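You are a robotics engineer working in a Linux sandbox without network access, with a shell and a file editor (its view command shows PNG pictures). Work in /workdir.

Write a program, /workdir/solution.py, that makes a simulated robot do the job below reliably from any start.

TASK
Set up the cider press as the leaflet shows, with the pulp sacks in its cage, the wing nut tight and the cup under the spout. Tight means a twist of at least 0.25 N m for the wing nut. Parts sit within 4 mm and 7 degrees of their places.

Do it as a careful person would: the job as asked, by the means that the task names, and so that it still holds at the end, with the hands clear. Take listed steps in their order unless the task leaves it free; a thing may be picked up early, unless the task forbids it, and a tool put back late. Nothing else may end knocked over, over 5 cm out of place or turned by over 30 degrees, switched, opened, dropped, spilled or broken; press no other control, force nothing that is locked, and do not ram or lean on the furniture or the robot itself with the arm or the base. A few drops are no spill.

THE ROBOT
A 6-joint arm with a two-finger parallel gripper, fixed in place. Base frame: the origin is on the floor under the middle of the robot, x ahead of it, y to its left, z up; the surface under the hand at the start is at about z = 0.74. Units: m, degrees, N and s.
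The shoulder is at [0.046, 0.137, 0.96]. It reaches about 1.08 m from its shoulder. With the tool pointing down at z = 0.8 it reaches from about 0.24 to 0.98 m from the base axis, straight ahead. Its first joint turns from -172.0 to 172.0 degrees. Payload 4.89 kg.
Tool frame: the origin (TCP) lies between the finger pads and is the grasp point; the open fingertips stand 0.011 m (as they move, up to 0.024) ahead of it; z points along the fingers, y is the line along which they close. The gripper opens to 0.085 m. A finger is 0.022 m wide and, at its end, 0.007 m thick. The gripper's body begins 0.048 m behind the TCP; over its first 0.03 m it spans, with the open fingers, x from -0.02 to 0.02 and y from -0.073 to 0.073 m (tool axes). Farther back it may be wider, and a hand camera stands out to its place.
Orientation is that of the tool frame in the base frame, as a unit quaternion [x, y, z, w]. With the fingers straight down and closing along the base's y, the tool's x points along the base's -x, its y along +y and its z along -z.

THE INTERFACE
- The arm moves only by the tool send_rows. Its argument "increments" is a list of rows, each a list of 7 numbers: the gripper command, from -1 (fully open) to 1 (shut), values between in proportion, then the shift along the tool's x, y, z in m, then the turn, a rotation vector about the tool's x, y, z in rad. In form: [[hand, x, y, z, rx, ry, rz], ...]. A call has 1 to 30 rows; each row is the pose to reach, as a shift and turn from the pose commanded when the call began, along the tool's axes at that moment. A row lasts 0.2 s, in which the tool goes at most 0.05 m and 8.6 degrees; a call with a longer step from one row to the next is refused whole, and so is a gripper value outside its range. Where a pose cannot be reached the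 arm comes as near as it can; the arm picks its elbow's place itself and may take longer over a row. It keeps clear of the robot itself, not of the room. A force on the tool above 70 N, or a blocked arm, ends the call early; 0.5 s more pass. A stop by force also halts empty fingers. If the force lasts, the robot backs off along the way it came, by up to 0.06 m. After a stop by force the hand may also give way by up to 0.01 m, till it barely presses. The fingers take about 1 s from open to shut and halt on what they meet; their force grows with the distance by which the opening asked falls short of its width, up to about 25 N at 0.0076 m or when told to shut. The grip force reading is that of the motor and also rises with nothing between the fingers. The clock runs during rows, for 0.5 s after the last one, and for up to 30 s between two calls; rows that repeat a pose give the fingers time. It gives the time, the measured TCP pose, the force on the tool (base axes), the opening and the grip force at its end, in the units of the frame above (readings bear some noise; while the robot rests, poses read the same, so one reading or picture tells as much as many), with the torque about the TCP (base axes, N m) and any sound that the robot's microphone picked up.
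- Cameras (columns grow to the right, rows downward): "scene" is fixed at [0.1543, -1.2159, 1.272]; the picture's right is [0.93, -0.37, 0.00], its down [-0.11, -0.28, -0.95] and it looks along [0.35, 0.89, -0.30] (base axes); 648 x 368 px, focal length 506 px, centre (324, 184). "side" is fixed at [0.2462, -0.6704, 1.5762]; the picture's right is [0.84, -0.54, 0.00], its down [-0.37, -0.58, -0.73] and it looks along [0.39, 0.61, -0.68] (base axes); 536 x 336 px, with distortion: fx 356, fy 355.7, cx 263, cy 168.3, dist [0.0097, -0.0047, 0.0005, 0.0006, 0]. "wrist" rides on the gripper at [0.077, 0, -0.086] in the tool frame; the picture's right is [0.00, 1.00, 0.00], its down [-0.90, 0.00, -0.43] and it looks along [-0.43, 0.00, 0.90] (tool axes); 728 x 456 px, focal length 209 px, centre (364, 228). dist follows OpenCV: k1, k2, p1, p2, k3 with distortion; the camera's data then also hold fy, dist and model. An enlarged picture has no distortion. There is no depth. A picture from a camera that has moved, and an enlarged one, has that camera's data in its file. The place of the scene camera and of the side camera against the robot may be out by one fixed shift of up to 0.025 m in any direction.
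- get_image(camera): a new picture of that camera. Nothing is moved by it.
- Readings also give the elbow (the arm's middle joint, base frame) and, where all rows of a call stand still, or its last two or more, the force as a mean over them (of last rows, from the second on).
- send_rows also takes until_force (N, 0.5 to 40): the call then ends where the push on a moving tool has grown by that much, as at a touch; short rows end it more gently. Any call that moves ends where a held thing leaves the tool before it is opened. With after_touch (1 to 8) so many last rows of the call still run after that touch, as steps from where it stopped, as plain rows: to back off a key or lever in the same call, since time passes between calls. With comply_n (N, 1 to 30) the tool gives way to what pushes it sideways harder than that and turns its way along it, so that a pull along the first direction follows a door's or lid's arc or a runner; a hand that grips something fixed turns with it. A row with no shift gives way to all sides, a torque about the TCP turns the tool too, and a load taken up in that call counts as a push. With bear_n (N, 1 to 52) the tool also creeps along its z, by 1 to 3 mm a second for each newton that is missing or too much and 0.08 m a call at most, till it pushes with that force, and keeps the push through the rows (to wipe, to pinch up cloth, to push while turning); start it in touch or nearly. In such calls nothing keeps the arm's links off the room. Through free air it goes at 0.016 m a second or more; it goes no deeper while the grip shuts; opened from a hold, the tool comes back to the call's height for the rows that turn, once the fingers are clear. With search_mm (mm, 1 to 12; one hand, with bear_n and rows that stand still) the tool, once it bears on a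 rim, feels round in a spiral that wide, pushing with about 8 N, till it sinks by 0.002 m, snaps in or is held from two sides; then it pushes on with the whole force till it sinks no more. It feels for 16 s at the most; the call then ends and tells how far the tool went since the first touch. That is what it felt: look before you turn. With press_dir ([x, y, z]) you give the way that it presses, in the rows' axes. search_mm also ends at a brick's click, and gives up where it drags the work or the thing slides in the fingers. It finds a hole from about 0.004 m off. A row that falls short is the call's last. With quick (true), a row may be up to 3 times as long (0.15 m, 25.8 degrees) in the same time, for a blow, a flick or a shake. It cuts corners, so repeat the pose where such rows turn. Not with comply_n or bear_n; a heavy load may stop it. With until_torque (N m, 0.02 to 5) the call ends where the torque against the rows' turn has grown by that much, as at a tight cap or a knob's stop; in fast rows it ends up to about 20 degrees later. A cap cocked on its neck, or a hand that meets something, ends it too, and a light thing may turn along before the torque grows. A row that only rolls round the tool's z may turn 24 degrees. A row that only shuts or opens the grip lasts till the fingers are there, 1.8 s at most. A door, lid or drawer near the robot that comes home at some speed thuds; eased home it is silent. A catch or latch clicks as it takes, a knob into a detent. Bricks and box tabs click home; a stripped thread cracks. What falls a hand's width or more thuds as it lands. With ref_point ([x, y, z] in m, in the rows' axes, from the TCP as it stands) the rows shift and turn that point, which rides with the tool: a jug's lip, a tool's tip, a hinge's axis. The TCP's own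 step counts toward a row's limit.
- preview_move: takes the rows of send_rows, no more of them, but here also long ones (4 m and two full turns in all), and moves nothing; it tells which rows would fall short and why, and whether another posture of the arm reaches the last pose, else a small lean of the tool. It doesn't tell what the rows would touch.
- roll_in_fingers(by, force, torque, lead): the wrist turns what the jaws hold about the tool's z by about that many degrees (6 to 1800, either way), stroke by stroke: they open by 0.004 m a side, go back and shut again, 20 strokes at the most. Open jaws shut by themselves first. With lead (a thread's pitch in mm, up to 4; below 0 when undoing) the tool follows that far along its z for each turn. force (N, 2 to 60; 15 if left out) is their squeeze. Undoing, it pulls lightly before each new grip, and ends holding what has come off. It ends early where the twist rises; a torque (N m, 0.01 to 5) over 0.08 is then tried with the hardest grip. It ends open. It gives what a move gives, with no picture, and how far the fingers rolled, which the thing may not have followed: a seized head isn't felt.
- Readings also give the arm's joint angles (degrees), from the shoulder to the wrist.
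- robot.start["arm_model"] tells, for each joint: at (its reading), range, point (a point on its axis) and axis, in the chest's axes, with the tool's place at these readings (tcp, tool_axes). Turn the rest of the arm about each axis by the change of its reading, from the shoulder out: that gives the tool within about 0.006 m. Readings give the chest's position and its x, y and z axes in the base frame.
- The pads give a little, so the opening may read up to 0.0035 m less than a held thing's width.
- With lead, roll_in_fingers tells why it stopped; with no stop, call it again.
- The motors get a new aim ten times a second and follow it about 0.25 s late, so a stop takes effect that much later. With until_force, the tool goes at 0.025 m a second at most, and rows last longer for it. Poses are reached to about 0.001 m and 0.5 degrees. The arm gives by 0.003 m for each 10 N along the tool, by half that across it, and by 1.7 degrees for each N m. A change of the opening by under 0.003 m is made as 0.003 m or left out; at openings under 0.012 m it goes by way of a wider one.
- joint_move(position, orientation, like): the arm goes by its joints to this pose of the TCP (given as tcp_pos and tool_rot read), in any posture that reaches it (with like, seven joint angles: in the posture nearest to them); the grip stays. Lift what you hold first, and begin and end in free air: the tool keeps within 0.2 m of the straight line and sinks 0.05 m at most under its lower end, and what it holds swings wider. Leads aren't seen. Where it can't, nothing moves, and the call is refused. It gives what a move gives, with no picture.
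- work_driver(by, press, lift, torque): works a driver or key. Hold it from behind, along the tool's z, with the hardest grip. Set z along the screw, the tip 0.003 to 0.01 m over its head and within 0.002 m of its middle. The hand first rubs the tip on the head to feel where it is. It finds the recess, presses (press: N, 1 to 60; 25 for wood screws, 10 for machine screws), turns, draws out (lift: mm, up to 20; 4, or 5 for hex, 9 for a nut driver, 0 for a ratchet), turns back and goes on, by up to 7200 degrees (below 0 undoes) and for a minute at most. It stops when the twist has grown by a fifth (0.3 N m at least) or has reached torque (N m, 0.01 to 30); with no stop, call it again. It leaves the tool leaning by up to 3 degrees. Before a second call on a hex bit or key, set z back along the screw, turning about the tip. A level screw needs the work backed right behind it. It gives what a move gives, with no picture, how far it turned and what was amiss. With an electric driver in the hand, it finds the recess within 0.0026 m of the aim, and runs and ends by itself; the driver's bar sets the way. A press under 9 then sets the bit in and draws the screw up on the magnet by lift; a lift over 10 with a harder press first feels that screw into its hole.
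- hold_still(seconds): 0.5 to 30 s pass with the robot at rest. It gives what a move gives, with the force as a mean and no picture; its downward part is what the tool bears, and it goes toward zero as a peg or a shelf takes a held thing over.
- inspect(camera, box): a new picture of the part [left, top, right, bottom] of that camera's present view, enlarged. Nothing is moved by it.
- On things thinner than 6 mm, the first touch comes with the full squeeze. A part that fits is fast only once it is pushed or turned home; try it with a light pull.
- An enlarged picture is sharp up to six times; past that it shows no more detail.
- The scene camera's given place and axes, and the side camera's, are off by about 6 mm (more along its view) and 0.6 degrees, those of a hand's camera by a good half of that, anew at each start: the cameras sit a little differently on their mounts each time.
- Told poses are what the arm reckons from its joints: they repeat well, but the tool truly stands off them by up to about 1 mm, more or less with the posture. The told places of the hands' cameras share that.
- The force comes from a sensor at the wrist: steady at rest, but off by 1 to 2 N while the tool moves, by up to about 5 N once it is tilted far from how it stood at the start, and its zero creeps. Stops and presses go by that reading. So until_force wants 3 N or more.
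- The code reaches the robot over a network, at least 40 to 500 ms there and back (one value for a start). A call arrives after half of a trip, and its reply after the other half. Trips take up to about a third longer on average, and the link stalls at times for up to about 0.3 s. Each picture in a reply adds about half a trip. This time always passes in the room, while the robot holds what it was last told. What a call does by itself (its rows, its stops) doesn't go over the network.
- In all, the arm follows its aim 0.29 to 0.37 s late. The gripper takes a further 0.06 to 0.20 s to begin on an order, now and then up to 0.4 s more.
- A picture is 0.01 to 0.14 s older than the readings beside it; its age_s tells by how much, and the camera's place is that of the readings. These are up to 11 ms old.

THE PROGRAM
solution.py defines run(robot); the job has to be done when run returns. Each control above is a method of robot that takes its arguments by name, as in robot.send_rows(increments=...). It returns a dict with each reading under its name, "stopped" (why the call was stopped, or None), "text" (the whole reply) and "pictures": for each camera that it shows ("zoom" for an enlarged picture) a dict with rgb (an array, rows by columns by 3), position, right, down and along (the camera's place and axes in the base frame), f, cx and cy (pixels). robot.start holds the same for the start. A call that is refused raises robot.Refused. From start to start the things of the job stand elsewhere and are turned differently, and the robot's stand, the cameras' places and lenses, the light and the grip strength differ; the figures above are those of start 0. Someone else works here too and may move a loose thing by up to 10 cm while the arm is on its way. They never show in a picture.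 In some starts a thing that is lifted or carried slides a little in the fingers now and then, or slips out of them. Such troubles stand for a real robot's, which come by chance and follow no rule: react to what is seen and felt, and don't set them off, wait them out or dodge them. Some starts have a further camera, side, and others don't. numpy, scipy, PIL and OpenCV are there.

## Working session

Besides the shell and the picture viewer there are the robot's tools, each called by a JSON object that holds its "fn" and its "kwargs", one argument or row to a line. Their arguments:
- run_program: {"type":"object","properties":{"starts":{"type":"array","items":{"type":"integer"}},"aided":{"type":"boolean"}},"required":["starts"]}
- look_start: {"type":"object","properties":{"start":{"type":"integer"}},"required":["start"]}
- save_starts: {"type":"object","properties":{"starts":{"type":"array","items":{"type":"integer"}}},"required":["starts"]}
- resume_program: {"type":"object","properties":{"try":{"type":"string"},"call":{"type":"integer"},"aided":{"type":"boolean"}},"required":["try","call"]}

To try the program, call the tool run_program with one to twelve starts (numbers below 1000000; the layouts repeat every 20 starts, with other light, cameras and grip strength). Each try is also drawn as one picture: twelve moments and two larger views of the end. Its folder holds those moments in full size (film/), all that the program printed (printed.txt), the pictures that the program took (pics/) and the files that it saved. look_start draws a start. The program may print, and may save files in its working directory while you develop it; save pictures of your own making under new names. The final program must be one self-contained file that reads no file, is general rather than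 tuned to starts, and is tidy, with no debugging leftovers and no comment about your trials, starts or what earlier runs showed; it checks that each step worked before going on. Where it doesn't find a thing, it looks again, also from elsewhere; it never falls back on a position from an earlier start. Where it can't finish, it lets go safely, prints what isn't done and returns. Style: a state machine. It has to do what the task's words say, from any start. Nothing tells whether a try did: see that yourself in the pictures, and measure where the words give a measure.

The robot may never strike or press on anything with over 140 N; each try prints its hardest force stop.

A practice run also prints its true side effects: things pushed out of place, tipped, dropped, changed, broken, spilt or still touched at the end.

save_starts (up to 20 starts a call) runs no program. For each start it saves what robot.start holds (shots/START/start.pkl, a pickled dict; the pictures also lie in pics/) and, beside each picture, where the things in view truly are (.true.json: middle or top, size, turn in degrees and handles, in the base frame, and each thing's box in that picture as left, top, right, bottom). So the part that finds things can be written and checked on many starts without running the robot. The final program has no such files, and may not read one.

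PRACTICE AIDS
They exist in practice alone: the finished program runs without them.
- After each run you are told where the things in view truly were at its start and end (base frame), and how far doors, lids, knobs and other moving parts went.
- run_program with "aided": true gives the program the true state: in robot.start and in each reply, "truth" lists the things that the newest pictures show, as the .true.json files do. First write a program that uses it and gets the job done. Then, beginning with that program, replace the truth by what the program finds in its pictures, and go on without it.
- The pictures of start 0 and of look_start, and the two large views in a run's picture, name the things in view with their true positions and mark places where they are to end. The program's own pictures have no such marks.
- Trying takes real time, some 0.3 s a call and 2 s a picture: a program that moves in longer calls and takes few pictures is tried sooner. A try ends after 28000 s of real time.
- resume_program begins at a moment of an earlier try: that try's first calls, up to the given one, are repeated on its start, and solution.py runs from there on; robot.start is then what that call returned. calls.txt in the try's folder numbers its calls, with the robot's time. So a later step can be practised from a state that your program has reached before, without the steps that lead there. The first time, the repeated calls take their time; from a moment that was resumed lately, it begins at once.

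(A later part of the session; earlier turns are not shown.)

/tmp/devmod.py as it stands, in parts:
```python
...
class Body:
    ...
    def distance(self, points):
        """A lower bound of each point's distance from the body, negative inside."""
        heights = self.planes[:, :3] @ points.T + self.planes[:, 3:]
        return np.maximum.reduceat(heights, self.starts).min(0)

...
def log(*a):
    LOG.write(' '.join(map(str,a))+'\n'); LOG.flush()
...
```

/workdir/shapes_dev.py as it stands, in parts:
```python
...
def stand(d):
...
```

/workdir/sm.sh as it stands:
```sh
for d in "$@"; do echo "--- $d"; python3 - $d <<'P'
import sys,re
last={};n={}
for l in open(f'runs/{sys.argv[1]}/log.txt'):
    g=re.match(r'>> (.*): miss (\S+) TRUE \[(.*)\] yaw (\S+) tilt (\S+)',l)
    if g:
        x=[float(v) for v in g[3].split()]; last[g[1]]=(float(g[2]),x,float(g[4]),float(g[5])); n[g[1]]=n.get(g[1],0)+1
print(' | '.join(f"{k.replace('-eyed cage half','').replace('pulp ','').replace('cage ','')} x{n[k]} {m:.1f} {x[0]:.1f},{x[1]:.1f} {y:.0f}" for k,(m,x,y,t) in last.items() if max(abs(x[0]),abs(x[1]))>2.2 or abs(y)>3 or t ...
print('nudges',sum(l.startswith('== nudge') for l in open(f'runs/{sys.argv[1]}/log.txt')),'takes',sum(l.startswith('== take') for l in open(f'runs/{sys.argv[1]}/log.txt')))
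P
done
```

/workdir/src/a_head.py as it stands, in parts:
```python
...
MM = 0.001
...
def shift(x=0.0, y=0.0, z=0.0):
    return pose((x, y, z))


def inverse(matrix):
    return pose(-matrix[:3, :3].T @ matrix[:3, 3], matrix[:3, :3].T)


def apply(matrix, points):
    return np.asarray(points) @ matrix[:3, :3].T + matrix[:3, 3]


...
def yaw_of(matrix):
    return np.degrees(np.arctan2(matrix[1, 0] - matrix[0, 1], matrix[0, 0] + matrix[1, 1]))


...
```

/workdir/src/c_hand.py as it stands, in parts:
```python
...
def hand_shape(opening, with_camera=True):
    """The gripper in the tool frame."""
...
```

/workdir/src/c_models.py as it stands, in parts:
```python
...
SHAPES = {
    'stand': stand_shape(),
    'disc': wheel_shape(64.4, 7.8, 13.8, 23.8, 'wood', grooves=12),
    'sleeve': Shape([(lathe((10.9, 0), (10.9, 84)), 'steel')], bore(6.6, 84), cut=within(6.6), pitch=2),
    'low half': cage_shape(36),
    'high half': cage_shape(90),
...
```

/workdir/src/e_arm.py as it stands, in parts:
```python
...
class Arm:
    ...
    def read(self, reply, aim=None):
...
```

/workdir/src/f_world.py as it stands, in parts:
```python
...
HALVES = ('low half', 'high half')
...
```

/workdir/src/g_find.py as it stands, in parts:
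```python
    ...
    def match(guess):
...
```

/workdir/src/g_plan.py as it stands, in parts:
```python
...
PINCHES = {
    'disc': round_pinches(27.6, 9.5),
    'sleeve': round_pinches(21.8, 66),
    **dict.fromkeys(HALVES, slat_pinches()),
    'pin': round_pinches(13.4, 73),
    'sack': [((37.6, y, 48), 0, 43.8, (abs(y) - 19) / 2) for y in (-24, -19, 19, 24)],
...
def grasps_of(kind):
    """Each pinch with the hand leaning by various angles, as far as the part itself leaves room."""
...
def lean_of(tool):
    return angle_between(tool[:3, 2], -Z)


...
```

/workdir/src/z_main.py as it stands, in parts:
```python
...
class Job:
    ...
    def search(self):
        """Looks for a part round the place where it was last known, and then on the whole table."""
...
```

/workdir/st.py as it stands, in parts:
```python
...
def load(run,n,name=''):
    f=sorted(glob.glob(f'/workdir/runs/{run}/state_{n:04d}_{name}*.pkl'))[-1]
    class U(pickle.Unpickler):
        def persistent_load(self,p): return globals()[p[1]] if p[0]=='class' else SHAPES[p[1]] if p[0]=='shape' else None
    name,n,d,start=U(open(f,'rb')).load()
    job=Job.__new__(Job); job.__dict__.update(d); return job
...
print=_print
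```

{"fn": "run_program", "kwargs": {
  "starts": [81,85,87,89,90,93],
  "aided": true
}}

```text
start 81: the program ran to its end; ended at 1978 s after 1046 calls; force stops 0; side effects: none; picture: runs/036_start81/film.png
truly, at the start (base frame, m): cider press stand middle [0.75, 0.145, 0.863], turned -90.0 degrees; drain disc middle [0.855, -0.06, 0.764], turned -90.0 degrees; spindle sleeve middle [0.749, 0.381, 0.794], turned 107.0 degrees; low eyed cage half middle [0.869, 0.49, 0.802], turned -90.0 degrees; high eyed cage half middle [0.73, 0.549, 0.802], turned 64.0 degrees; cage pin middle [0.9, 0.308, 0.798], turned -90.0 degrees; apple pulp sack middle [0.567, 0.45, 0.775], turned 75.0 degrees; half moon plank middle [0.714, -0.062, 0.767], turned -90.0 degrees; pressing block middle [0.634, -0.062, 0.765], turned 0.0 degrees; cage pin middle [0.85, 0.308, 0.798], turned -90.0 degrees; apple pulp sack middle [0.647, 0.373, 0.787], turned -90.0 degrees; half moon plank middle [0.69, -0.283, 0.767], turned 103.0 degrees; pressing block middle [0.557, -0.279, 0.753], turned 137.0 degrees; thrust plate middle [0.886, -0.282, 0.763], turned 180.0 degrees; cider cup middle [0.733, 0.293, 0.776], turned -47.0 degrees; wing nut middle [0.79, -0.23, 0.768], turned -90.0 degrees
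truly, at the end (base frame, m): cider press stand middle [0.69, 0.15, 0.863], turned -91.0 degrees; drain disc middle [0.723, 0.149, 0.842], turned -86.0 degrees; spindle sleeve middle [0.723, 0.15, 0.896], turned 81.0 degrees; low eyed cage half middle [0.757, 0.15, 0.88], turned -91.0 degrees; high eyed cage half middle [0.688, 0.153, 0.88], turned 89.0 degrees; cage pin middle [0.72, 0.066, 0.898], turned -4.0 degrees; apple pulp sack middle [0.76, 0.148, 0.873], turned -92.0 degrees; half moon plank middle [0.69, 0.15, 0.923], turned 89.0 degrees; pressing block middle [0.723, 0.176, 0.935], turned 88.0 degrees; cage pin middle [0.724, 0.238, 0.898], turned 177.0 degrees; apple pulp sack middle [0.685, 0.15, 0.873], turned 90.0 degrees; half moon plank middle [0.754, 0.149, 0.923], turned -92.0 degrees; pressing block middle [0.722, 0.123, 0.935], turned -92.0 degrees; thrust plate middle [0.723, 0.15, 0.959], turned -160.0 degrees; cider cup middle [0.594, 0.152, 0.781], turned 13.0 degrees; wing nut middle [0.722, 0.149, 0.986], turned -97.0 degrees
drain disc: the pictures do not agree on where the stand is
drain disc: the part has slipped out of the fingers
drain disc: the part has slipped out of the fingers
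low-eyed cage half: the part has slipped out of the fingers
The press is set up.

start 85: the program ran to its end; ended at 1591 s after 885 calls; force stops 0; side effects: none; picture: runs/036_start85/film.png
truly, at the start (base frame, m): cider press stand middle [0.6, 0.095, 0.863], turned -90.0 degrees; drain disc middle [0.703, -0.132, 0.764], turned -168.0 degrees; spindle sleeve middle [0.698, 0.344, 0.794], turned -1.0 degrees; low eyed cage half middle [0.725, 0.499, 0.802], turned 107.0 degrees; high eyed cage half middle [0.588, 0.439, 0.802], turned -85.0 degrees; cage pin middle [0.751, 0.271, 0.798], turned -85.0 degrees; apple pulp sack middle [0.41, 0.427, 0.782], turned -29.0 degrees; half moon plank middle [0.564, -0.112, 0.767], turned -90.0 degrees; pressing block middle [0.484, -0.112, 0.765], turned 0.0 degrees; cage pin middle [0.701, 0.266, 0.798], turned -85.0 degrees; apple pulp sack middle [0.387, 0.329, 0.763], turned 56.0 degrees; half moon plank middle [0.564, -0.278, 0.767], turned -90.0 degrees; pressing block middle [0.471, -0.359, 0.764], turned -153.0 degrees; thrust plate middle [0.722, -0.373, 0.759], turned -112.0 degrees; cider cup middle [0.582, 0.264, 0.776], turned -123.0 degrees; wing nut middle [0.64, -0.28, 0.768], turned -90.0 degrees
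truly, at the end (base frame, m): cider press stand middle [0.6, 0.095, 0.863], turned -90.0 degrees; drain disc middle [0.633, 0.095, 0.842], turned -149.0 degrees; spindle sleeve middle [0.632, 0.095, 0.896], turned -39.0 degrees; low eyed cage half middle [0.666, 0.095, 0.88], turned -90.0 degrees; high eyed cage half middle [0.598, 0.096, 0.88], turned 91.0 degrees; cage pin middle [0.632, 0.009, 0.898], turned 8.0 degrees; apple pulp sack middle [0.67, 0.096, 0.873], turned -89.0 degrees; half moon plank middle [0.663, 0.096, 0.923], turned -90.0 degrees; pressing block middle [0.631, 0.122, 0.935], turned 90.0 degrees; cage pin middle [0.632, 0.183, 0.898], turned -177.0 degrees; apple pulp sack middle [0.594, 0.096, 0.873], turned 91.0 degrees; half moon plank middle [0.6, 0.095, 0.923], turned 90.0 degrees; pressing block middle [0.632, 0.07, 0.935], turned -90.0 degrees; thrust plate middle [0.632, 0.096, 0.959], turned -84.0 degrees; cider cup middle [0.503, 0.096, 0.781], turned -118.0 degrees; wing nut middle [0.632, 0.095, 0.986], turned -100.0 degrees
left cage pin: the part has slipped out of the fingers
The press is set up.

start 87: the program ran to its end; ended at 1467 s after 806 calls; force stops 0; side effects: none; picture: runs/036_start87/film.png
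truly, at the start (base frame, m): cider press stand middle [0.65, 0.045, 0.863], turned -90.0 degrees; drain disc middle [0.755, -0.16, 0.764], turned -90.0 degrees; spindle sleeve middle [0.787, 0.26, 0.794], turned -103.0 degrees; low eyed cage half middle [0.769, 0.39, 0.802], turned -90.0 degrees; high eyed cage half middle [0.652, 0.39, 0.802], turned -90.0 degrees; cage pin middle [0.8, 0.208, 0.798], turned -90.0 degrees; apple pulp sack middle [0.437, 0.39, 0.775], turned -11.0 degrees; half moon plank middle [0.614, -0.162, 0.767], turned -90.0 degrees; pressing block middle [0.534, -0.162, 0.765], turned 0.0 degrees; cage pin middle [0.75, 0.208, 0.798], turned -90.0 degrees; apple pulp sack middle [0.484, 0.218, 0.783], turned -160.0 degrees; half moon plank middle [0.61, -0.379, 0.767], turned 83.0 degrees; pressing block middle [0.453, -0.25, 0.753], turned 107.0 degrees; thrust plate middle [0.78, -0.33, 0.763], turned -90.0 degrees; cider cup middle [0.625, 0.21, 0.776], turned -90.0 degrees; wing nut middle [0.69, -0.33, 0.768], turned -90.0 degrees
truly, at the end (base frame, m): cider press stand middle [0.65, 0.045, 0.863], turned -90.0 degrees; drain disc middle [0.681, 0.045, 0.842], turned -87.0 degrees; spindle sleeve middle [0.681, 0.045, 0.896], turned -143.0 degrees; low eyed cage half middle [0.716, 0.045, 0.88], turned -89.0 degrees; high eyed cage half middle [0.648, 0.045, 0.88], turned 89.0 degrees; cage pin middle [0.682, 0.131, 0.898], turned 178.0 degrees; apple pulp sack middle [0.644, 0.042, 0.873], turned 92.0 degrees; half moon plank middle [0.714, 0.044, 0.923], turned -90.0 degrees; pressing block middle [0.681, 0.071, 0.935], turned 90.0 degrees; cage pin middle [0.682, -0.042, 0.898], turned -1.0 degrees; apple pulp sack middle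 [0.719, 0.044, 0.873], turned -92.0 degrees; half moon plank middle [0.649, 0.044, 0.923], turned 90.0 degrees; pressing block middle [0.682, 0.018, 0.935], turned 90.0 degrees; thrust plate middle [0.682, 0.044, 0.959], turned -60.0 degrees; cider cup middle [0.552, 0.045, 0.781], turned -90.0 degrees; wing nut middle [0.682, 0.045, 0.986], turned -97.0 degrees
near plank: the part has slipped out of the fingers
left block: the part has slipped out of the fingers
right block: the part has slipped out of the fingers
The press is set up.

start 89: the program ran to its end; ended at 1763 s after 911 calls; force stops 0; side effects: none; picture: runs/036_start89/film.png
truly, at the start (base frame, m): cider press stand middle [0.65, 0.095, 0.863], turned -90.0 degrees; drain disc middle [0.755, -0.11, 0.764], turned -90.0 degrees; spindle sleeve middle [0.763, 0.309, 0.794], turned 10.0 degrees; low eyed cage half middle [0.775, 0.432, 0.802], turned -93.0 degrees; high eyed cage half middle [0.658, 0.437, 0.802], turned -93.0 degrees; cage pin middle [0.797, 0.249, 0.798], turned -93.0 degrees; apple pulp sack middle [0.473, 0.565, 0.763], turned -116.0 degrees; half moon plank middle [0.614, -0.112, 0.767], turned -90.0 degrees; pressing block middle [0.534, -0.112, 0.765], turned 0.0 degrees; cage pin middle [0.747, 0.251, 0.798], turned -93.0 degrees; apple pulp sack middle [0.548, 0.325, 0.787], turned -93.0 degrees; half moon plank middle [0.614, -0.278, 0.767], turned -90.0 degrees; pressing block middle [0.44, -0.216, 0.753], turned -18.0 degrees; thrust plate middle [0.772, -0.244, 0.763], turned -111.0 degrees; cider cup middle [0.677, 0.289, 0.776], turned -23.0 degrees; wing nut middle [0.69, -0.28, 0.768], turned -90.0 degrees
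truly, at the end (base frame, m): cider press stand middle [0.65, 0.095, 0.863], turned -90.0 degrees; drain disc middle [0.681, 0.094, 0.842], turned -54.0 degrees; spindle sleeve middle [0.681, 0.095, 0.896], turned -19.0 degrees; low eyed cage half middle [0.716, 0.095, 0.88], turned -90.0 degrees; high eyed cage half middle [0.648, 0.094, 0.88], turned 91.0 degrees; cage pin middle [0.682, 0.008, 0.898], turned -2.0 degrees; apple pulp sack middle [0.643, 0.094, 0.873], turned 88.0 degrees; half moon plank middle [0.714, 0.096, 0.923], turned -90.0 degrees; pressing block middle [0.682, 0.122, 0.935], turned 90.0 degrees; cage pin middle [0.681, 0.181, 0.898], turned 177.0 degrees; apple pulp sack middle [0.718, 0.096, 0.873], turned -87.0 degrees; half moon plank middle [0.65, 0.096, 0.923], turned 90.0 degrees; pressing block middle [0.683, 0.07, 0.935], turned 90.0 degrees; thrust plate middle [0.683, 0.095, 0.959], turned -82.0 degrees; cider cup middle [0.554, 0.096, 0.781], turned -53.0 degrees; wing nut middle [0.682, 0.095, 0.986], turned -97.0 degrees
The press is set up.

start 90: the program ran to its end; ended at 1882 s after 977 calls; force stops 0; side effects: none; picture: runs/036_start90/film.png
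truly, at the start (base frame, m): cider press stand middle [0.711, 0.001, 0.863], turned -91.0 degrees; drain disc middle [0.805, -0.21, 0.764], turned -90.0 degrees; spindle sleeve middle [0.799, 0.221, 0.794], turned -4.0 degrees; low eyed cage half middle [0.819, 0.34, 0.802], turned -90.0 degrees; high eyed cage half middle [0.702, 0.34, 0.802], turned -90.0 degrees; cage pin middle [0.85, 0.158, 0.798], turned -90.0 degrees; apple pulp sack middle [0.511, 0.357, 0.78], turned 11.0 degrees; half moon plank middle [0.664, -0.212, 0.767], turned -90.0 degrees; pressing block middle [0.584, -0.212, 0.765], turned 0.0 degrees; cage pin middle [0.8, 0.158, 0.798], turned -90.0 degrees; apple pulp sack middle [0.567, 0.222, 0.787], turned -45.0 degrees; half moon plank middle [0.664, -0.378, 0.767], turned -90.0 degrees; pressing block middle [0.491, -0.346, 0.753], turned 28.0 degrees; thrust plate middle [0.83, -0.38, 0.763], turned -90.0 degrees; cider cup middle [0.719, 0.147, 0.776], turned -87.0 degrees; wing nut middle [0.74, -0.38, 0.768], turned -90.0 degrees
truly, at the end (base frame, m): cider press stand middle [0.711, 0.001, 0.863], turned -91.0 degrees; drain disc middle [0.745, 0.0, 0.842], turned -69.0 degrees; spindle sleeve middle [0.744, 0.0, 0.896], turned -30.0 degrees; low eyed cage half middle [0.781, 0.0, 0.88], turned -90.0 degrees; high eyed cage half middle [0.711, 0.001, 0.88], turned 89.0 degrees; cage pin middle [0.745, -0.087, 0.898], turned -12.0 degrees; apple pulp sack middle [0.781, -0.002, 0.873], turned -94.0 degrees; half moon plank middle [0.713, 0.003, 0.923], turned 89.0 degrees; pressing block middle [0.744, 0.027, 0.935], turned 89.0 degrees; cage pin middle [0.747, 0.088, 0.898], turned -179.0 degrees; apple pulp sack middle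 [0.705, -0.001, 0.873], turned 87.0 degrees; half moon plank middle [0.776, 0.001, 0.923], turned -91.0 degrees; pressing block middle [0.743, -0.025, 0.935], turned 89.0 degrees; thrust plate middle [0.743, -0.001, 0.959], turned -62.0 degrees; cider cup middle [0.614, 0.004, 0.781], turned -120.0 degrees; wing nut middle [0.743, 0.0, 0.986], turned -95.0 degrees
cup: the part has been moved
Not done: the low-eyed cage half is not in place

start 93: the program ran to its end; ended at 1687 s after 887 calls; force stops 0; side effects: none; picture: runs/036_start93/film.png
truly, at the start (base frame, m): cider press stand middle [0.75, -0.005, 0.863], turned -90.0 degrees; drain disc middle [0.832, -0.191, 0.764], turned 5.0 degrees; spindle sleeve middle [0.672, 0.243, 0.794], turned -179.0 degrees; low eyed cage half middle [0.869, 0.34, 0.802], turned -90.0 degrees; high eyed cage half middle [0.752, 0.34, 0.802], turned -90.0 degrees; cage pin middle [0.899, 0.158, 0.798], turned -90.0 degrees; apple pulp sack middle [0.569, 0.398, 0.775], turned -58.0 degrees; half moon plank middle [0.714, -0.212, 0.767], turned -90.0 degrees; pressing block middle [0.634, -0.212, 0.765], turned 0.0 degrees; cage pin middle [0.849, 0.158, 0.798], turned -90.0 degrees; apple pulp sack middle [0.577, 0.179, 0.782], turned -156.0 degrees; half moon plank middle [0.714, -0.378, 0.767], turned -90.0 degrees; pressing block middle [0.556, -0.349, 0.753], turned -131.0 degrees; thrust plate middle [0.876, -0.462, 0.762], turned -53.0 degrees; cider cup middle [0.724, 0.176, 0.776], turned -159.0 degrees; wing nut middle [0.779, -0.33, 0.768], turned 86.0 degrees
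truly, at the end (base frame, m): cider press stand middle [0.75, -0.005, 0.863], turned -90.0 degrees; drain disc middle [0.783, -0.005, 0.842], turned 38.0 degrees; spindle sleeve middle [0.782, -0.005, 0.896], turned 152.0 degrees; low eyed cage half middle [0.816, -0.005, 0.88], turned -89.0 degrees; high eyed cage half middle [0.749, -0.005, 0.88], turned 89.0 degrees; cage pin middle [0.782, -0.092, 0.898], turned 2.0 degrees; apple pulp sack middle [0.745, -0.004, 0.873], turned 84.0 degrees; half moon plank middle [0.751, -0.005, 0.923], turned 90.0 degrees; pressing block middle [0.781, 0.02, 0.935], turned 90.0 degrees; cage pin middle [0.783, 0.082, 0.898], turned 179.0 degrees; apple pulp sack middle [0.821, -0.004, 0.873], turned -88.0 degrees; half moon plank middle [0.815, -0.004, 0.923], turned -90.0 degrees; pressing block middle [0.78, -0.031, 0.935], turned -90.0 degrees; thrust plate middle [0.782, -0.006, 0.959], turned -52.0 degrees; cider cup middle [0.653, -0.006, 0.781], turned 171.0 degrees; wing nut middle [0.782, -0.005, 0.986], turned 89.0 degrees
The press is set up.
```

```bash
cd /workdir; sh sm.sh 036_start81 036_start85 036_start87 036_start89 036_start90 036_start93; for s in 81 90; do echo "--- $s"; grep '^>>' runs/036_start$s/log.txt | grep -E 'half|pin|!' | cut -c4-100 | sed 's/ tilt 0.0//; s/  */ /g' | awk '{printf "%s | ",$0} END{print ""}' | sed 's/-eyed cage half//g; s/miss //g; s/TRUE //g; s/ tilt 0//g; s/ t[0-9]* |/ |/g; s/pulp //g; s/cage //g; s/ 0\. \]/]/g; s/yaw //g'; done
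```

```text
--- 036_start81
high x8 0.6 -3.6,1.9 0
nudges 4 takes 25
--- 036_start85
left pin x1 0.7 1.5,2.2 0
nudges 2 takes 21
--- 036_start87
near sack x2 0.6 -0.3,-3.0 2
nudges 2 takes 18
--- 036_start89
high x12 0.4 -2.5,-1.0 1 | right pin x1 0.5 2.5,0.8 0 | far sack x8 0.7 -2.7,1.0 3
nudges 6 takes 17
--- 036_start90
low x17 1.4 4.6,0.2 1
nudges 5 takes 24
--- 036_start93
near sack x8 0.9 0.7,1.0 -6
nudges 9 takes 16
--- 81
 drain disc: the pictures do not agree on where the stand is |  drain disc: the part has slipped out of the fingers |  drain disc: the part has slipped out of the fingers | spindle sleeve: 0.17 [-1.5 -0.5] 0 |  low: the part has slipped out of the fingers | low: 0.32 [-0.4 -1.9] -1 | high: 0.48 [-1.5 -1.] 0 | low: 0.30 [-0.4 -1.9] -1 | left pin: 0.33 [ 2. -0.2 0.3] 0 | high: 0.67 [-0.5 -0.] -1 | low: 0.77 [-0.4 -0.9] -2 | low: 0.78 [-0.4 -0.9] -2 | low: 1.05 [ 1.6 -0.8] -1 | low: 0.87 [ 0.6 -0.8] -1 | low: 0.74 [-0.4 -0.9] -2 | low: 1.06 [ 0.6 -0.8] -2 | low: 0.76 [0.6 0.2] -1 | high: 0.66 [-0.5 -0.] -1 | low: 0.77 [0.6 0.2] -1 | right pin: 0.14 [-1. -0.7 0.3] 0 | high: 0.65 [-0.6 1.] -1 | low: 0.69 [0.6 0.2] -1 | high: 0.43 [-1.5 -0.] -1 | low: 0.42 [0.6 0.2] 0 | high: 0.55 [-3.6 1.9] 0 | low: 0.43 [0.6 0.2] 0 | high: 0.57 [-3.6 1.9] 0 | low: 0.42 [0.6 0.2] 0 | high: 0.60 [-3.6 1.9] 0 | low: 0.46 [0.6 0.2] 0 |  The press is set up. | 
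--- 90
spindle sleeve: 0.09 [ 0.5 -0.4] 0 | low: 0.78 [2.5 1.2] -1 | low: 0.91 [1.6 0.2] -2 | low: 0.96 [0.5 1.2] -2 | low: 1.46 [2.5 2.2] -2 | low: 0.90 [0.5 2.2] -2 | low: 0.80 [1.5 1.2] -2 | low: 1.03 [1.6 0.2] -2 | high: 0.61 [-1.6 2.] 0 | high: 0.14 [-0.5 -0.] 0 | low: 1.03 [1.6 0.2] -2 | left pin: 0.45 [2. 0.8 0.3] 0 tilt 1 | high: 0.46 [0.4 1.] 0 | low: 0.80 [0.5 1.2] -2 | right pin: 0.13 [1. 1.4 0.3] 0 tilt 1 | high: 0.39 [0.4 1.] 0 | low: 0.24 [1.6 0.2] 0 | high: 0.21 [-0.5 -0.] 0 | low: 1.45 [4.6 0.2] 1 | high: 0.78 [-1.5 -1.] -1 | low: 1.44 [4.6 0.2] 1 | high: 0.79 [-1.5 -1.] -1 | high: 0.62 [0.4 1.] 0 | low: 1.44 [4.6 0.2] 1 | high: 0.26 [ 0.5 -0.] 0 | low: 1.41 [4.6 0.2] 1 | high: 0.29 [ 0.5 -0.] 0 | low: 1.40 [4.6 0.2] 1 | high: 0.42 [ 0.5 -0.] 0 | low: 1.45 [4.6 0.2] 1 | high: 0.30 [ 0.5 -0.] 0 | low: 1.40 [4.6 0.2] 1 |  cup: the part has been moved |  Not done: the low is not in place | 
```

```bash
cd /workdir && awk '/^== carry low/{f=1} /^== next_step high|^== locate high/{if(f) exit} f' runs/036_start90/log.txt | grep -v -E '^== (plan|next_step)|^>>' | sed -E 's/ T\[[^]]*\]//; s/  +/ /g; s/low-eyed cage half//; s/\{.until_force.: ([0-9]+)\}/uf\1/' | cut -c1-170 | head -75
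```

```text
== carry  #125 t245
 #127 t248 send10 p[ 817.6 -4.2 1160.4] F[ 1. 0.5 -0.4] gap10.8 g42 
 #128 t250 send2 p[ 817.3 -3.9 1110.2] F[ 0.9 0.4 -0.8] gap10.8 g42 
 #129 t256 send4 uf6 p[817.9 -4.4 965.2] F[ 1.5 -0.2 -0.5] gap10.8 g42 
> hold#130 0.37 [-0.2 -0.2 -0.3] [ 0. -1. -0.] 0.38 [-0. -0.1 -2.2] [ 0. -1. 0.] gap 10.8 prior | truth d[-1.1 -0.9 0.7] yaw -1 tilt 0/0
> stand 0.64/0.63 [-0.4 -0.7 0.1] [ 0.1 -0.2 0.1]
== set_down  #131 t256
 #132 t258 send1 uf6 p[817.2 -4.4 965. ] F[ 0.9 -0.3 -0.8] gap10.8 g42 
 #133 t259 send1 uf8 p[817.2 -4.4 964.7] F[ 1.2 -0.6 -0.9] gap10.8 g42 
 #134 t266 send30 uf4 p[818.1 -4.3 933.8] F[0.7 0.2 0.2] gap10.8 g42 stopped in row 29: the force on the tool changed by as much as was asked; the commanded pose now lies
> lower#134 4.4 F[0.7 0.2 0.2]
== slide  #134 t266
 #135 t267 send1 uf8 p[817.5 -4.6 935.2] F[ 0.7 0.3 -0.2] gap10.8 g42 
 #136 t269 send3 uf4 p[814.2 -4.1 935.1] F[ 0.9 -0.2 0.1] gap10.8 g42 
 #137 t270 send4 uf4 p[814.2 -4. 935. ] F[-0.1 0.1 0.5] gap10.8 g42 stopped in row 4: the force on the tool changed by as much as was asked; the commanded pose now lies o
> lower#137 3.8 F[-0.1 0.1 0.5]
== release  #137 t270
 #138 t272 send1 p[814.2 -4. 935. ] F[0.1 0.2 1.1] gap16.8 g0 mean force: [0.21, 0.19, 1.0]
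 #139 t274 send1 uf8 p[814. -4.2 964.8] F[0.5 0.1 0. ] gap17.2 g0 
== locate  #139 t274
 #141 t276 send2 p[ 813.9 -4.1 1034. ] F[ 1.4 -0.8 1.3] gap85.2 g0 
 #142 t280 send17 p[ 813.4 -66.6 1052.7] F[1.7 0. 1.8] gap85.2 g0 
 #145 t284 send11 p[ 812.8 67.9 1053.2] F[ 0.2 -0.8 -3.2] gap85.2 g0 
> fit#146 low half x2 0.39 moved [ 1.6 1.3 -0.5] 1deg | truth d[0.1 0.2 0.4] yaw 0 tilt 0/0
== check  #146 t284
> settle low half 0.38 0.38 error [ 1.6 1.4 -0.2] -1 | truth d[0.1 0.2 0.7] yaw 0 tilt 0/0
== take  #146 t284
> grasp lean 20/20 at [ 71.4 6.3 102.6] CageStep
 #148 t289 send13 p[ 817.5 5.8 1022. ] F[-0.2 -0.8 -2.1] gap24.8 g0 
 #149 t292 send1 uf6 p[817.3 5.8 980.2] F[ 0.4 -0.8 -2.7] gap24.8 g0 
> fit#150 low half x1 0.34 moved [-0.4 -0.3 0.1] 1deg | truth d[-0.3 -0.1 0.8] yaw 0 tilt 1/0
 #151 t293 send1 p[817.2 5.8 965.8] F[ 0.6 -0.8 -2.4] gap24.8 g0 
 #152 t296 send11 uf5 p[818. 6.4 933.4] F[-0.2 -0.6 -2.2] gap24.8 g0 
 #153 t298 send1 p[818.1 6.4 933. ] F[ 0.1 -0.7 -2.3] gap11.2 g42 mean force: [-0.09, -0.56, -2.28]
== slide  #153 t298
 #154 t299 send1 uf8 p[818.1 6.3 934.6] F[ 0. -1.1 -4.3] gap11.2 g42 
 #155 t300 send2 uf4 p[816. 4.7 935. ] F[ 0.2 -0.4 -3.8] gap11.2 g41 
 #156 t302 send4 uf4 p[815.9 4.8 932.9] F[-0.2 -0.5 1.1] gap11.2 g41 
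> lower#156 2.1 F[-0.2 -0.5 1.1]
== release  #156 t302
 #157 t303 send1 p[816. 4.7 931. ] F[ 0.3 0.2 -2.6] gap17.2 g0 mean force: [0.14, -0.2, -1.5]
 #158 t305 send1 uf8 p[816. 5.1 960.7] F[ 0.6 -0.6 -3.2] gap17.2 g0 
== locate  #158 t305
 #160 t308 send2 p[ 816.3 5.3 1034.2] F[-1. -0.4 -2.6] gap85.2 g0 
 #161 t311 send13 p[ 813.1 68.5 1052.8] F[-0.1 -1.4 -3.4] gap85.2 g0 
 #164 t315 send10 p[ 813.6 -66.8 1054.1] F[1. 0.3 1.3] gap85.2 g0 
> fit#165 low half x2 0.40 moved [ 0.9 0.5 -0.4] 2deg | truth d[0.5 0.3 0.6] yaw 0 tilt 0/0
== check  #165 t315
> settle low half 0.40 0.40 error [ 0.9 0.5 -0.2] -2 | truth d[0.4 0.3 0.8] yaw 0 tilt 0/0
== take  #165 t315
> grasp lean 20/20 at [ 71.4 6.3 102.6] CageStep
 #167 t322 send23 p[ 817. 4.6 1021.9] F[ 0. -0.3 -2.7] gap24.4 g0 
 #168 t324 send1 uf6 p[817.1 4.4 980.3] F[-0.2 -0.3 -2. ] gap24.4 g0 
> fit#169 low half x1 0.33 moved [-0.4 -0.1 0.1] 1deg | truth d[0. 0.3 0.9] yaw 0 tilt 1/0
 #170 t326 send1 p[817.2 4.5 966.2] F[ 0.5 -0.7 -2.3] gap24.4 g0 
 #171 t329 send11 uf5 p[817.1 4.6 933.3] F[ 0.5 0.1 -2.2] gap24.4 g0 
 #172 t330 send1 p[817.1 4.6 933.3] F[-0.1 -0.6 -2.1] gap11.2 g42 mean force: [-0.12, -0.42, -2.04]
== slide  #172 t330
 #173 t332 send1 uf8 p[817.2 4.5 933.7] F[-0.2 -0.5 -3.4] gap11.2 g42 
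 #174 t333 send2 uf4 p[815.6 5.4 934.7] F[-0.1 -0.4 -3.7] gap11.2 g42 
 #175 t335 send4 uf4 p[816. 5.6 933.6] F[ 0.1 -1.5 -1.7] gap11.2 g42 stopped in row 4: the force on the tool changed by as much as was asked; the commanded pose now lies 
> lower#175 2.8 F[ 0.1 -1.5 -1.7]
== release  #175 t335
 #176 t336 send1 p[816. 5.6 933.6] F[ 0.4 -1.4 -2.1] gap17.2 g0 mean force: [0.23, -1.51, -2.11]
 #177 t338 send1 uf8 p[815.9 5.6 963.2] F[-0.2 -0.4 -3. ] gap17.2 g0 
== locate  #177 t338
 #179 t340 send2 p[ 815.7 5.4 1034.2] F[ 0.1 -1. -2.8] gap85.2 g0 
 #180 t344 send13 p[ 813.2 67.2 1053.1] F[ 0.6 -0.7 -3. ] gap85.2 g0 
 #183 t347 send11 p[ 813.1 -67.7 1053.3] F[ 0.9 -0.1 1.6] gap85.2 g0 
> fit#184 low half x2 0.40 moved [ 0. 1. -0.3] 2deg | truth d[ 0.6 -0.2 0.6] yaw -0 tilt 0/0
== check  #184 t347
> settle low half 0.40 0.40 error [ 0. 1.1 -0.2] -2 | truth d[ 0.6 -0.1 0.8] yaw -0 tilt 0/0
== take  #184 t347
> grasp lean 20/20 at [ 71.4 6.3 102.6] CageStep
 #186 t354 send23 p[ 816.2 4.7 1021.8] F[ 0.7 -0.7 -2.4] gap24.8 g0 
```

```bash
cd /workdir && grep -E '^>  (grasp|settle low|hold.* prior|fit.*low half x2)|^== (take|carry) ' runs/036_start90/log.txt | sed -n 9,50p | grep -v '^==' | grep -v 'fit#' | cut -c1-150; echo; grep -E '^>  (grasp|settle low)' runs/036_start81/log.txt | sed -n 5,32p | cut -c1-110
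```

```text
>  hold#97 0.33 [ 0.2 -0.2 -0.3] [0. 0. 0.] 0.37 [ 1.1 -0.2 -1.8] [ 0. -0.  0.] gap 20.8 prior | truth d[1.4 0.6 0.6] yaw -2 tilt 0/1
>  grasp lean 10/10 at [ 71.4  -3.2 101.8] CageStep
>  hold#125 0.39 [-0.5  0.1 -0.3] [ 1. -0.  0.] 0.38 [-0.6  0.  -2.3] [ 1. -1.  1.] gap 10.8 prior | truth d[-1.  -0.2  0.2] yaw 0 tilt 0/1
>  hold#130 0.37 [-0.2 -0.2 -0.3] [ 0. -1. -0.] 0.38 [-0.  -0.1 -2.2] [ 0. -1.  0.] gap 10.8 prior | truth d[-1.1 -0.9  0.7] yaw -1 tilt 0/0
>  settle low half 0.38 0.38 error [ 1.6  1.4 -0.2] -1 | truth d[0.1 0.2 0.7] yaw 0 tilt 0/0
>  grasp lean 20/20 at [ 71.4   6.3 102.6] CageStep
>  settle low half 0.40 0.40 error [ 0.9  0.5 -0.2] -2 | truth d[0.4 0.3 0.8] yaw 0 tilt 0/0
>  grasp lean 20/20 at [ 71.4   6.3 102.6] CageStep
>  settle low half 0.40 0.40 error [ 0.   1.1 -0.2] -2 | truth d[ 0.6 -0.1  0.8] yaw -0 tilt 0/0
>  grasp lean 20/20 at [ 71.4   6.3 102.6] CageStep
>  settle low half 0.40 0.40 error [ 1.4  2.  -0.3] -2 | truth d[-0.  -0.2  0.7] yaw -0 tilt 0/0
>  grasp lean 20/20 at [ 71.4   6.3 102.6] CageStep
>  settle low half 0.41 0.41 error [ 0.1  1.9 -0.2] -1 | truth d[ 0.7 -0.3  0.8] yaw 0 tilt 0/0
>  grasp lean 20/20 at [ 71.4   6.3 102.6] CageStep
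>  settle low half 0.38 0.38 error [ 0.3  1.2 -0.2] -1 | truth d[-0.1 -0.   0.8] yaw 0 tilt 0/0
>  grasp lean 20/20 at [ 71.4   6.3 102.6] CageStep
>  settle low half 0.38 0.39 error [ 0.5  1.  -0.3] -2 | truth d[0.  0.8 0.7] yaw -0 tilt 0/0
>  grasp lean 10/10 at [ 71.4   3.2 101.8] CageStep
>  hold#274 0.37 [-0.5  0.  -0.4] [-2.  0. -0.] 0.48 [-0.3 -0.1 -1. ] [-2. -0. -0.] gap 10.8 prior | truth d[-0.6  0.5  0.1] yaw -0 tilt 0/1
>  hold#276 0.40 [-0.5 -0.  -0.4] [-2.  0.  0.] 0.45 [-0.2 -0.1 -1. ] [-1. -0. -0.] gap 10.8 prior | truth d[-0.8  1.1 -0.1] yaw -0 tilt 0/1
>  hold#282 0.41 [-0.3  0.1 -0.4] [-0. -0.  0.] 0.48 [ 0.1 -0.1 -0.8] [ 0. -0.  0.] gap 10.8 prior | truth d[ 2.6 -0.9  0.9] yaw -0 tilt 0/1
>  grasp lean 20/20 at [ 71.4   6.3 102.6] CageStep

>  grasp lean 20/20 at [ 50.7 -50.7 102.6] CageStep
>  grasp lean 50/50 at [  0.3 -70.8  -6. ] Shifting
>  grasp lean 50/40 at [  0.3 -70.8  72. ] Parking
>  grasp lean 10/10 at [ 71.4   3.2 101.8] CageStep
>  settle low half 0.48 0.48 error [ 0.2 -0.7 -0.4] -1 | truth d[-0.2  0.7 -0. ] yaw 0 tilt 0/0
>  grasp lean 10/10 at [ 71.4   3.2 101.8] CageStep
>  settle low half 0.42 0.41 error [ 0.2 -0.8 -0.3] -0 | truth d[-0.3  0.6  0. ] yaw 0 tilt 0/0
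>  grasp lean 9/8 at [-10.6   0.   98.4] PinStep
>  settle low half 0.41 0.42 error [ 0.6 -0.1 -0.4] -2 | truth d[0.1 0.3 0. ] yaw 0 tilt 0/0
>  settle low half 0.46 0.46 error [ 0.4 -0.1 -0.3] -2 | truth d[0.  0.3 0.1] yaw -0 tilt 0/0
>  grasp lean 20/20 at [ 71.4   6.3 102.6] CageStep
>  settle low half 0.46 0.46 error [ 1.9  0.3 -0.3] -1 | truth d[-0.5  0.7  0.1] yaw -1 tilt 0/0
>  grasp lean 20/20 at [ 71.4   6.3 102.6] CageStep
>  settle low half 0.49 0.49 error [ 1.5  0.4 -0.4] -1 | truth d[0.1 0.9 0. ] yaw -1 tilt 0/0
>  grasp lean 20/20 at [ 71.4   6.3 102.6] CageStep
>  settle low half 0.51 0.51 error [ 0.5  0.3 -0.3] -1 | truth d[0.1 0.8 0.1] yaw 0 tilt 0/0
>  grasp lean 20/20 at [ 71.4   6.3 102.6] CageStep
>  settle low half 0.48 0.48 error [ 1.4 -0.1 -0.3] -2 | truth d[0.  0.3 0.1] yaw -0 tilt 0/0
>  grasp lean 20/20 at [ 71.4   6.3 102.6] CageStep
>  settle low half 0.50 0.50 error [ 0.6  1.2 -0.2] -1 | truth d[-0.7  0.6  0.1] yaw -1 tilt 0/0
>  settle low half 0.42 0.42 error [ 0.7  0.8 -0.4] -1 | truth d[-0.7  0.3 -0.1] yaw -1 tilt 0/0
>  grasp lean 9/8 at [-10.6   0.   98.4] PinStep
>  settle low half 0.40 0.40 error [ 1.4  1.2 -0.4] -1 | truth d[ 0.   0.7 -0. ] yaw 0 tilt 0/0
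>  grasp lean 20/30 at [37.6 24.5 72.4] SackStep
>  settle low half 0.37 0.37 error [ 1.3  0.9 -0.3] -0 | truth d[-0.1  0.4  0. ] yaw -0 tilt 0/0
>  grasp lean 10/20 at [37.6 21.8 71.5] SackStep
>  settle low half 0.35 0.35 error [ 1.4  0.9 -0.3] 0 | truth d[-0.   0.4  0.1] yaw -0 tilt 0/0
>  grasp lean 0/0 at [42.2  0.  40.3] Step
```

```bash
cd /workdir && export OMP_NUM_THREADS=1 && cat > t23.py <<'E'
exec(open('st.py').read())
import sys
for run in sys.argv[1:]:
    lines=open(f'runs/{run}/log.txt').read().split('\n')
    prev=None
    for i,l in enumerate(lines):
        if l.startswith('== take'): took=i; how='corr'
        if l.startswith('== carry'): how='first'
        g=re.match(r'== release (.*half) #(\d+)',l)
        if not g: continue
        j=next(k for k in range(i,len(lines)) if lines[k].startswith('== locate') or lines[k].startswith('== recheck'))
        if 'locate' not in lines[j]: continue
        n=int(re.search(r'#(\d+)',lines[j])[1]); job=load(run,n,'locate')
        want=job.goal@job.grasp.tool; seat=job.goal
        got=shift(z=want[2,3]-job.arm.tool[2,3])@job.arm.tool@inverse(job.grasp.tool)
        d=inverse(seat)@got; m=job.part.shape.middle
        s=next(x for x in lines[j:] if x.startswith('>  settle'))
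        e=re.search(r'error (\[.*?\]) (\S+)',s)
        print(run[-2:],g[1][:3],how,'g',np.round(job.grasp.tool[:3,3]/MM).astype(int),'arm',((apply(d,m)-m)/MM)[:2],f'{yaw_of(d):.1f}','seen',e[1],e[2])
E
timeout 500 python3 -u t23.py 036_start90 036_start81 036_start85 035_start80 | sed 's/  */ /g'
```

```text
90 low first g [ 70 -3 102] arm [-0.2 0.3] -0.1 seen [ 1.6 1.4 -0.2] -1
90 low corr g [ 71 6 103] arm [ 0.2 -0.2] 0.2 seen [ 0.9 0.5 -0.2] -2
90 low corr g [ 71 6 103] arm [-0.3 0.2] -0.1 seen [ 0. 1.1 -0.2] -2
90 low corr g [ 71 6 103] arm [-0.2 0.7] -0.2 seen [ 1.4 2. -0.3] -2
90 low corr g [ 71 6 103] arm [-0.3 0.1] -0.1 seen [ 0.1 1.9 -0.2] -1
90 low corr g [ 71 6 103] arm [-0.2 -0.1] -0.1 seen [ 0.3 1.2 -0.2] -1
90 low corr g [ 71 6 103] arm [0. 0.1] -0.0 seen [ 0.5 1. -0.3] -2
90 hig first g [ 70 3 102] arm [ 0.5 -0.3] 0.3 seen [ 0.3 -2.4 -0. ] 0
90 hig corr g [ 71 6 103] arm [ 0.4 -0.2] 0.1 seen [-0.1 0.2 -0. ] -0
90 hig corr g [ 70 0 119] arm [-0. -0.2] 0.1 seen [-1.1 -1. -0.2] 1
81 low first g [ 70 2 102] arm [-0.3 0.3] -0.4 seen [ 0.2 -0.7 -0.4] -1
81 hig first g [ 70 4 102] arm [-0.2 0.2] -0.3 seen [-1.2 0. -0.2] -0
81 low corr g [ 71 6 103] arm [ 0.1 -0.9] 0.2 seen [ 1.9 0.3 -0.3] -1
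81 low corr g [ 71 6 103] arm [ 0.4 -0.3] -0.2 seen [ 1.5 0.4 -0.4] -1
81 low corr g [ 71 6 103] arm [ 0.3 -0.2] -0.1 seen [ 0.5 0.3 -0.3] -1
81 low corr g [ 71 6 103] arm [ 0.4 -0.3] 0.1 seen [ 1.4 -0.1 -0.3] -2
81 low corr g [ 71 6 103] arm [-0. -0.9] 0.1 seen [ 0.6 1.2 -0.2] -1
85 low first g [ 70 -5 103] arm [ 0.1 -1. ] 0.5 seen [ 0.5 1.1 -0.2] 1
85 hig first g [ 70 3 103] arm [0.2 0.2] -0.1 seen [-0.4 -1.4 -0.1] -0
85 hig corr g [ 71 6 103] arm [-0.4 -0.4] 0.1 seen [-0.2 0.5 0.1] -1
85 low corr g [ 70 0 119] arm [-0.1 0.4] -0.4 seen [ 0.2 0.8 -0.1] -1
80 low first g [ 70 -4 102] arm [-0.5 -0. ] -0.4 seen [-0.5 0.1 -0. ] -0
80 hig first g [ 71 3 102] arm [0.1 0.1] -0.5 seen [ 0.4 -1.4 -0.3] -0
80 hig corr g [ 70 0 119] arm [0.1 0.4] 0.0 seen [-0.1 0.4 -0.1] 1
80 low corr g [ 70 0 119] arm [-0.1 0. ] -0.3 seen [-1. -0.2 -0. ] -0
```

```bash
cd /workdir && grep -E '^>  settle (high|pin)|^>> (high|.*pin)' runs/036_start81/log.txt | tail -10 | cut -c1-140; grep -E '^>  stand' runs/036_start81/log.txt | tail -9 | cut -c1-80; export OMP_NUM_THREADS=1; cat > t24.py <<'E'
exec(open('st.py').read())
f=sorted(glob.glob('runs/036_start81/state_*'))[-1]; n=int(f.split('state_')[1][:4]); job=load('036_start81',n)
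w=job.world; print(f,np.round(w.stand.place[:3,3]/MM,1),yaw_of(w.stand.place))
for t in w.things:
    if t.step and t.kind in HALVES+('pin','nut','cup'): print(t.kind,np.round(t.middle/MM,1),round(yaw_of(t.place),1))
for kind in PINCHES:
    out={}
    for g in grasps_of(kind):
        if lean_of(g.tool)<45:
            d=hand_shape(g.width).distance(apply(inverse(g.tool),SHAPES[kind].cloud)).min()/MM
            if d<-0.4: out.setdefault((round(lean_of(g.tool)),round(g.width/MM),int(g.cost)),[]).append(round(d,1))
    print(kind,len(grasps_of(kind)),{k:(len(v),max(v),min(v)) for k,v in out.items()} if kind!='high half' else '')
E
timeout 300 python3 -u t24.py | sed 's/np.float64//g' | cut -c1-900
```

```text
>  settle high half 0.35 0.35 error [-1.4 -1.6 -0.2] -1 | truth d[1.1 0.6 0. ] yaw 0 tilt 0/0
>> high-eyed cage half: miss 0.65 TRUE [-0.6  1.   0. ] yaw -1 tilt 0 t921
>  settle high half 0.34 0.35 error [-0.5 -0.8 -0.2] -1 | truth d[1.2 0.8 0.1] yaw -0 tilt 0/0
>> high-eyed cage half: miss 0.43 TRUE [-1.5 -0.   0. ] yaw -1 tilt 0 t1063
>  settle high half 0.32 0.32 error [ 1.1 -1.9 -0.1] -0 | truth d[1.7 0.1 0.1] yaw -1 tilt 0/0
>> high-eyed cage half: miss 0.55 TRUE [-3.6  1.9  0. ] yaw 0 tilt 0 t1207
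>  settle high half 0.30 0.30 error [ 1.2 -1.9 -0.2] -0 | truth d[1.6 0.  0.1] yaw -1 tilt 0/0
>> high-eyed cage half: miss 0.57 TRUE [-3.6  1.9  0. ] yaw 0 tilt 0 t1273
>  settle high half 0.31 0.32 error [ 1.1 -2.1 -0.1] -0 | truth d[1.6 0.2 0.1] yaw -1 tilt 0/0
>> high-eyed cage half: miss 0.60 TRUE [-3.6  1.9  0. ] yaw 0 tilt 0 t1336
>  stand 0.72/0.73 [-0.2 -0.2  0. ] [ 0.  -0.  -0.3]
>  stand 0.77/0.80 [ 0.1 -0.5 -0. ] [ 0.1 -0.  -0.1]
>  stand 0.74/0.76 [ 0.8 -0.1  0. ] [ 0.  -0.  -0.1]
>  stand 0.76/0.77 [-0.4 -0.5  0. ] [ 0. -0. -0.]
>  stand 0.70/0.76 [ 0.7 -0.3 -0. ] [-0.  0. -0.]
>  stand 0.71/0.75 [ 0.8 -0.2 -0. ] [-0.   0.  -0.1]
>  stand 0.77/0.75 [ 0.4 -0.4  0. ] [ 0.1 -0.1 -0.1]
>  stand 0.78/0.80 [0.2 0.5 0. ] [ 0.  -0.   0.1]
>  stand 0.53/0.52 [-0.4 -1.5 -0.1] [-0.   0.  -0.7]
runs/036_start81/state_1045_withdraw.pkl [723.  149.1 740.3] -1.409083621581928
high half [688.6 152.2 880.1] 178.5
nut [722.2 149.1 986.5] -54.1
cup [594.1 152.3 780.5] 58.6
pin [727.7 236.5 897.7] -91.4
pin [721.1  62.8 898.1] 88.6
low half [757.1 149.3 880. ] -1.5
disc 408 {}
sleeve 438 {}
low half 320 {(20, 11, 5): (4, (-1.1), (-1.1)), (20, 11, 2): (8, (-1.1), (-1.1)), (30, 11, 1): (2, (-1.1), (-1.1)), (20, 11, 1): (8, (-1.1), (-1.1)), (20, 11, 0): (6, (-1.1), (-1.1)), (30, 11, 0): (2, (-1.2), (-1.2)), (30, 11, 3): (6, (-1.1), (-1.1)), (40, 11, 3): (2, (-1.1), (-1.1))}
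high half 292 
pin 442 {}
sack 180 {}
plank 34 {}
block 64 {}
plate 408 {}
nut 64 {}
cup 442 {(40, 50, 0): (16, (-0.4), (-0.4)), (30, 50, 0): (16, (-0.4), (-0.4)), (10, 50, 0): (16, (-0.4), (-0.4)), (0, 50, 0): (8, (-0.4), (-0.4))}
```

```bash
cd /workdir && for s in 93 89; do grep -E '^>> .*sack|^== nudge|^>  settle sack' runs/036_start$s/log.txt | sed -E 's/^== nudge (\w+).*/NUDGE \1/; s/^>  settle sack (\S+) (\S+) error (\[[^]]*\]) (\S+) .*/  est \3 \4/; s/^>> (\w+) pulp sack: miss (\S+) TRUE (\[[^]]*\]) yaw (\S+).*/\1 \2 T\3 \4;/' | sed -E 's/ +-?0\.[0-9]? *\]/]/; s/  +/ /g' | tr '\n' ' ' | sed 's/NUDGE/\nNUDGE/g'; echo; done
```

```text
 est [ 1.5 -4.1] -3 far 1.09 T[ 0.3 -4.] -3; 
NUDGE far  est [-0.6 -0.3] -1 far 0.18 T[-1.7 0.] -1;  est [ 0.2 -19.5] -25 near 4.87 T[-1.3 19.] -25; 
NUDGE near  est [ 0. -3.5] -15 near 2.21 T[-0.3 4.] -16; 
NUDGE near  est [0.4 0.3] -10 near 1.40 T[-0.3 -0.] -10; 
NUDGE near  est [0.5 2.4] -7 near 1.01 T[-0.3 -2.] -7; 
NUDGE near  est [0.1 3.1] -6 near 0.83 T[-0.3 -3.] -5; 
NUDGE near  est [0.1 2.9] -5 near 0.73 T[-0.3 -2.] -5; 
NUDGE near  est [0.3 1.4] -4 near 0.53 T[-0.3 -1.] -3;  est [-2.2 6.7] 12 far 1.77 T[-2.7 7.] 12;  est [-2.4 6.9] 12 far 1.83 T[-2.7 7.] 12; 
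NUDGE far  est [ 1.9 3.] 5 far 0.89 T[1.3 3.] 5; 
NUDGE far  est [ 0.4 1.2] 2 far 0.33 T[0.3 1.] 2;  est [-1.2 -0.6] -6 near 0.87 T[0.7 1.] -6; 
 est [ 7.8 -3.3] 3 far 2.12 T[ 7.3 -3.] 3; 
NUDGE far  est [1.8 0.6] 1 far 0.49 T[1.3 1.] 1;  est [ 0.6 -10.6] -21 near 3.01 T[-1.3 10.] -21; 
NUDGE near  est [-0.3 0.2] -7 near 0.99 T[-0.3 -0.] -7; 
NUDGE near  est [ 0.5 2.3] -3 near 0.58 T[-0.3 -3.] -3;  est [0.3 8.] 12 far 2.01 T[0.3 8.] 12;  est [0.3 8.2] 13 far 2.04 T[0.3 8.] 12; 
NUDGE far  est [1.2 2.5] 5 far 0.78 T[0.3 2.] 5; 
NUDGE far  est [-0.2 1.] 1 far 0.25 T[-0.7 1.] 1;  est [-2. 0.2] -5 near 0.72 T[ 1.7 -0.] -5;  est [-1.9 0.2] -5 near 0.72 T[ 1.7 -0.] -5; 
NUDGE near  est [0.8 0.4] -2 near 0.26 T[-1.3 -1.] -2;  est [-2.6 1.4] 3 far 0.75 T[-2.7 1.] 3;  est [-2.5 1.2] 3 far 0.69 T[-2.7 1.] 3;  est [ 0.7 0.3] -2 near 0.27 T[-1.3 -1.] -2; 
```

```bash
cd /workdir && python3 - <<'E'
import glob,re
rows=[]
for f in sorted(glob.glob('runs/02[789]_*/log.txt')+glob.glob('runs/03*/log.txt')):
    L=open(f).read().split('\n'); pend=None
    for l in L:
        g=re.match(r'>  grasp lean (\d+)/(\d+) at \[(.*)\] SackStep',l)
        if g: pend=(int(g[2]),[float(v) for v in g[3].split()])
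        g=re.match(r'>  settle sack .*error \[(.*?)\] (\S+)',l)
        if g and pend: e=[float(v) for v in g[1].split()]; yaw=float(g[2]); pe=pend; pend=None; want=1
        g=re.match(r'>> (\w+) pulp sack',l)
        if g and 'want' in dir() and want: want=0; rows.append((g[1],pe[1][1],pe[1][2],pe[0],e[0],e[1],yaw,f[9:16][5:]))
for r in sorted(rows): print('%s y%.0f z%.0f L%d: %.0f,%.0f %.0f° (%s)'%r,end=' | ')
E
```

```text
far y-24 z72 L30: -2,-1 5° (72) | far y-24 z72 L30: 0,6 5° (85) | far y-24 z72 L30: 4,2 2° (63) | far y22 z72 L20: 4,0 -2° (60) | far y22 z72 L20: 5,-2 2° (83) | far y22 z72 L20: 8,-3 3° (89) | far y22 z72 L20: 8,6 4° (80) | far y24 z72 L30: -3,-8 -9° (66) | far y24 z72 L30: -2,-6 -8° (87) | far y24 z72 L30: -2,-9 -11° (71) | far y24 z72 L30: -0,-6 -6° (86) | far y24 z72 L30: 1,-3 -4° (94) | far y24 z72 L30: 2,-4 -3° (93) | far y24 z72 L30: 2,-9 -10° (81) | far y24 z72 L30: 3,0 -0° (79) | far y24 z72 L30: 8,0 4° (90) | near y-24 z72 L30: -1,4 5° (87) | near y-24 z72 L30: 6,2 1° (80) | near y22 z72 L20: 4,-2 -1° (63) | near y22 z72 L20: 4,-0 3° (71) | near y22 z72 L20: 5,-1 2° (81) | near y22 z72 L20: 6,-3 0° (85) | near y22 z72 L20: 6,4 2° (90) | near y24 z72 L30: -2,-3 -6° (86) | near y24 z72 L30: 0,-20 -25° (93) | near y24 z72 L30: 0,-9 -6° (72) | near y24 z72 L30: 0,-10 -6° (66) | near y24 z72 L30: 1,-11 -21° (89) | near y24 z72 L30: 1,-16 -21° (94) | near y24 z72 L30: 3,-12 -18° (83) | near y24 z72 L30: 6,-0 2° (79) | 
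```

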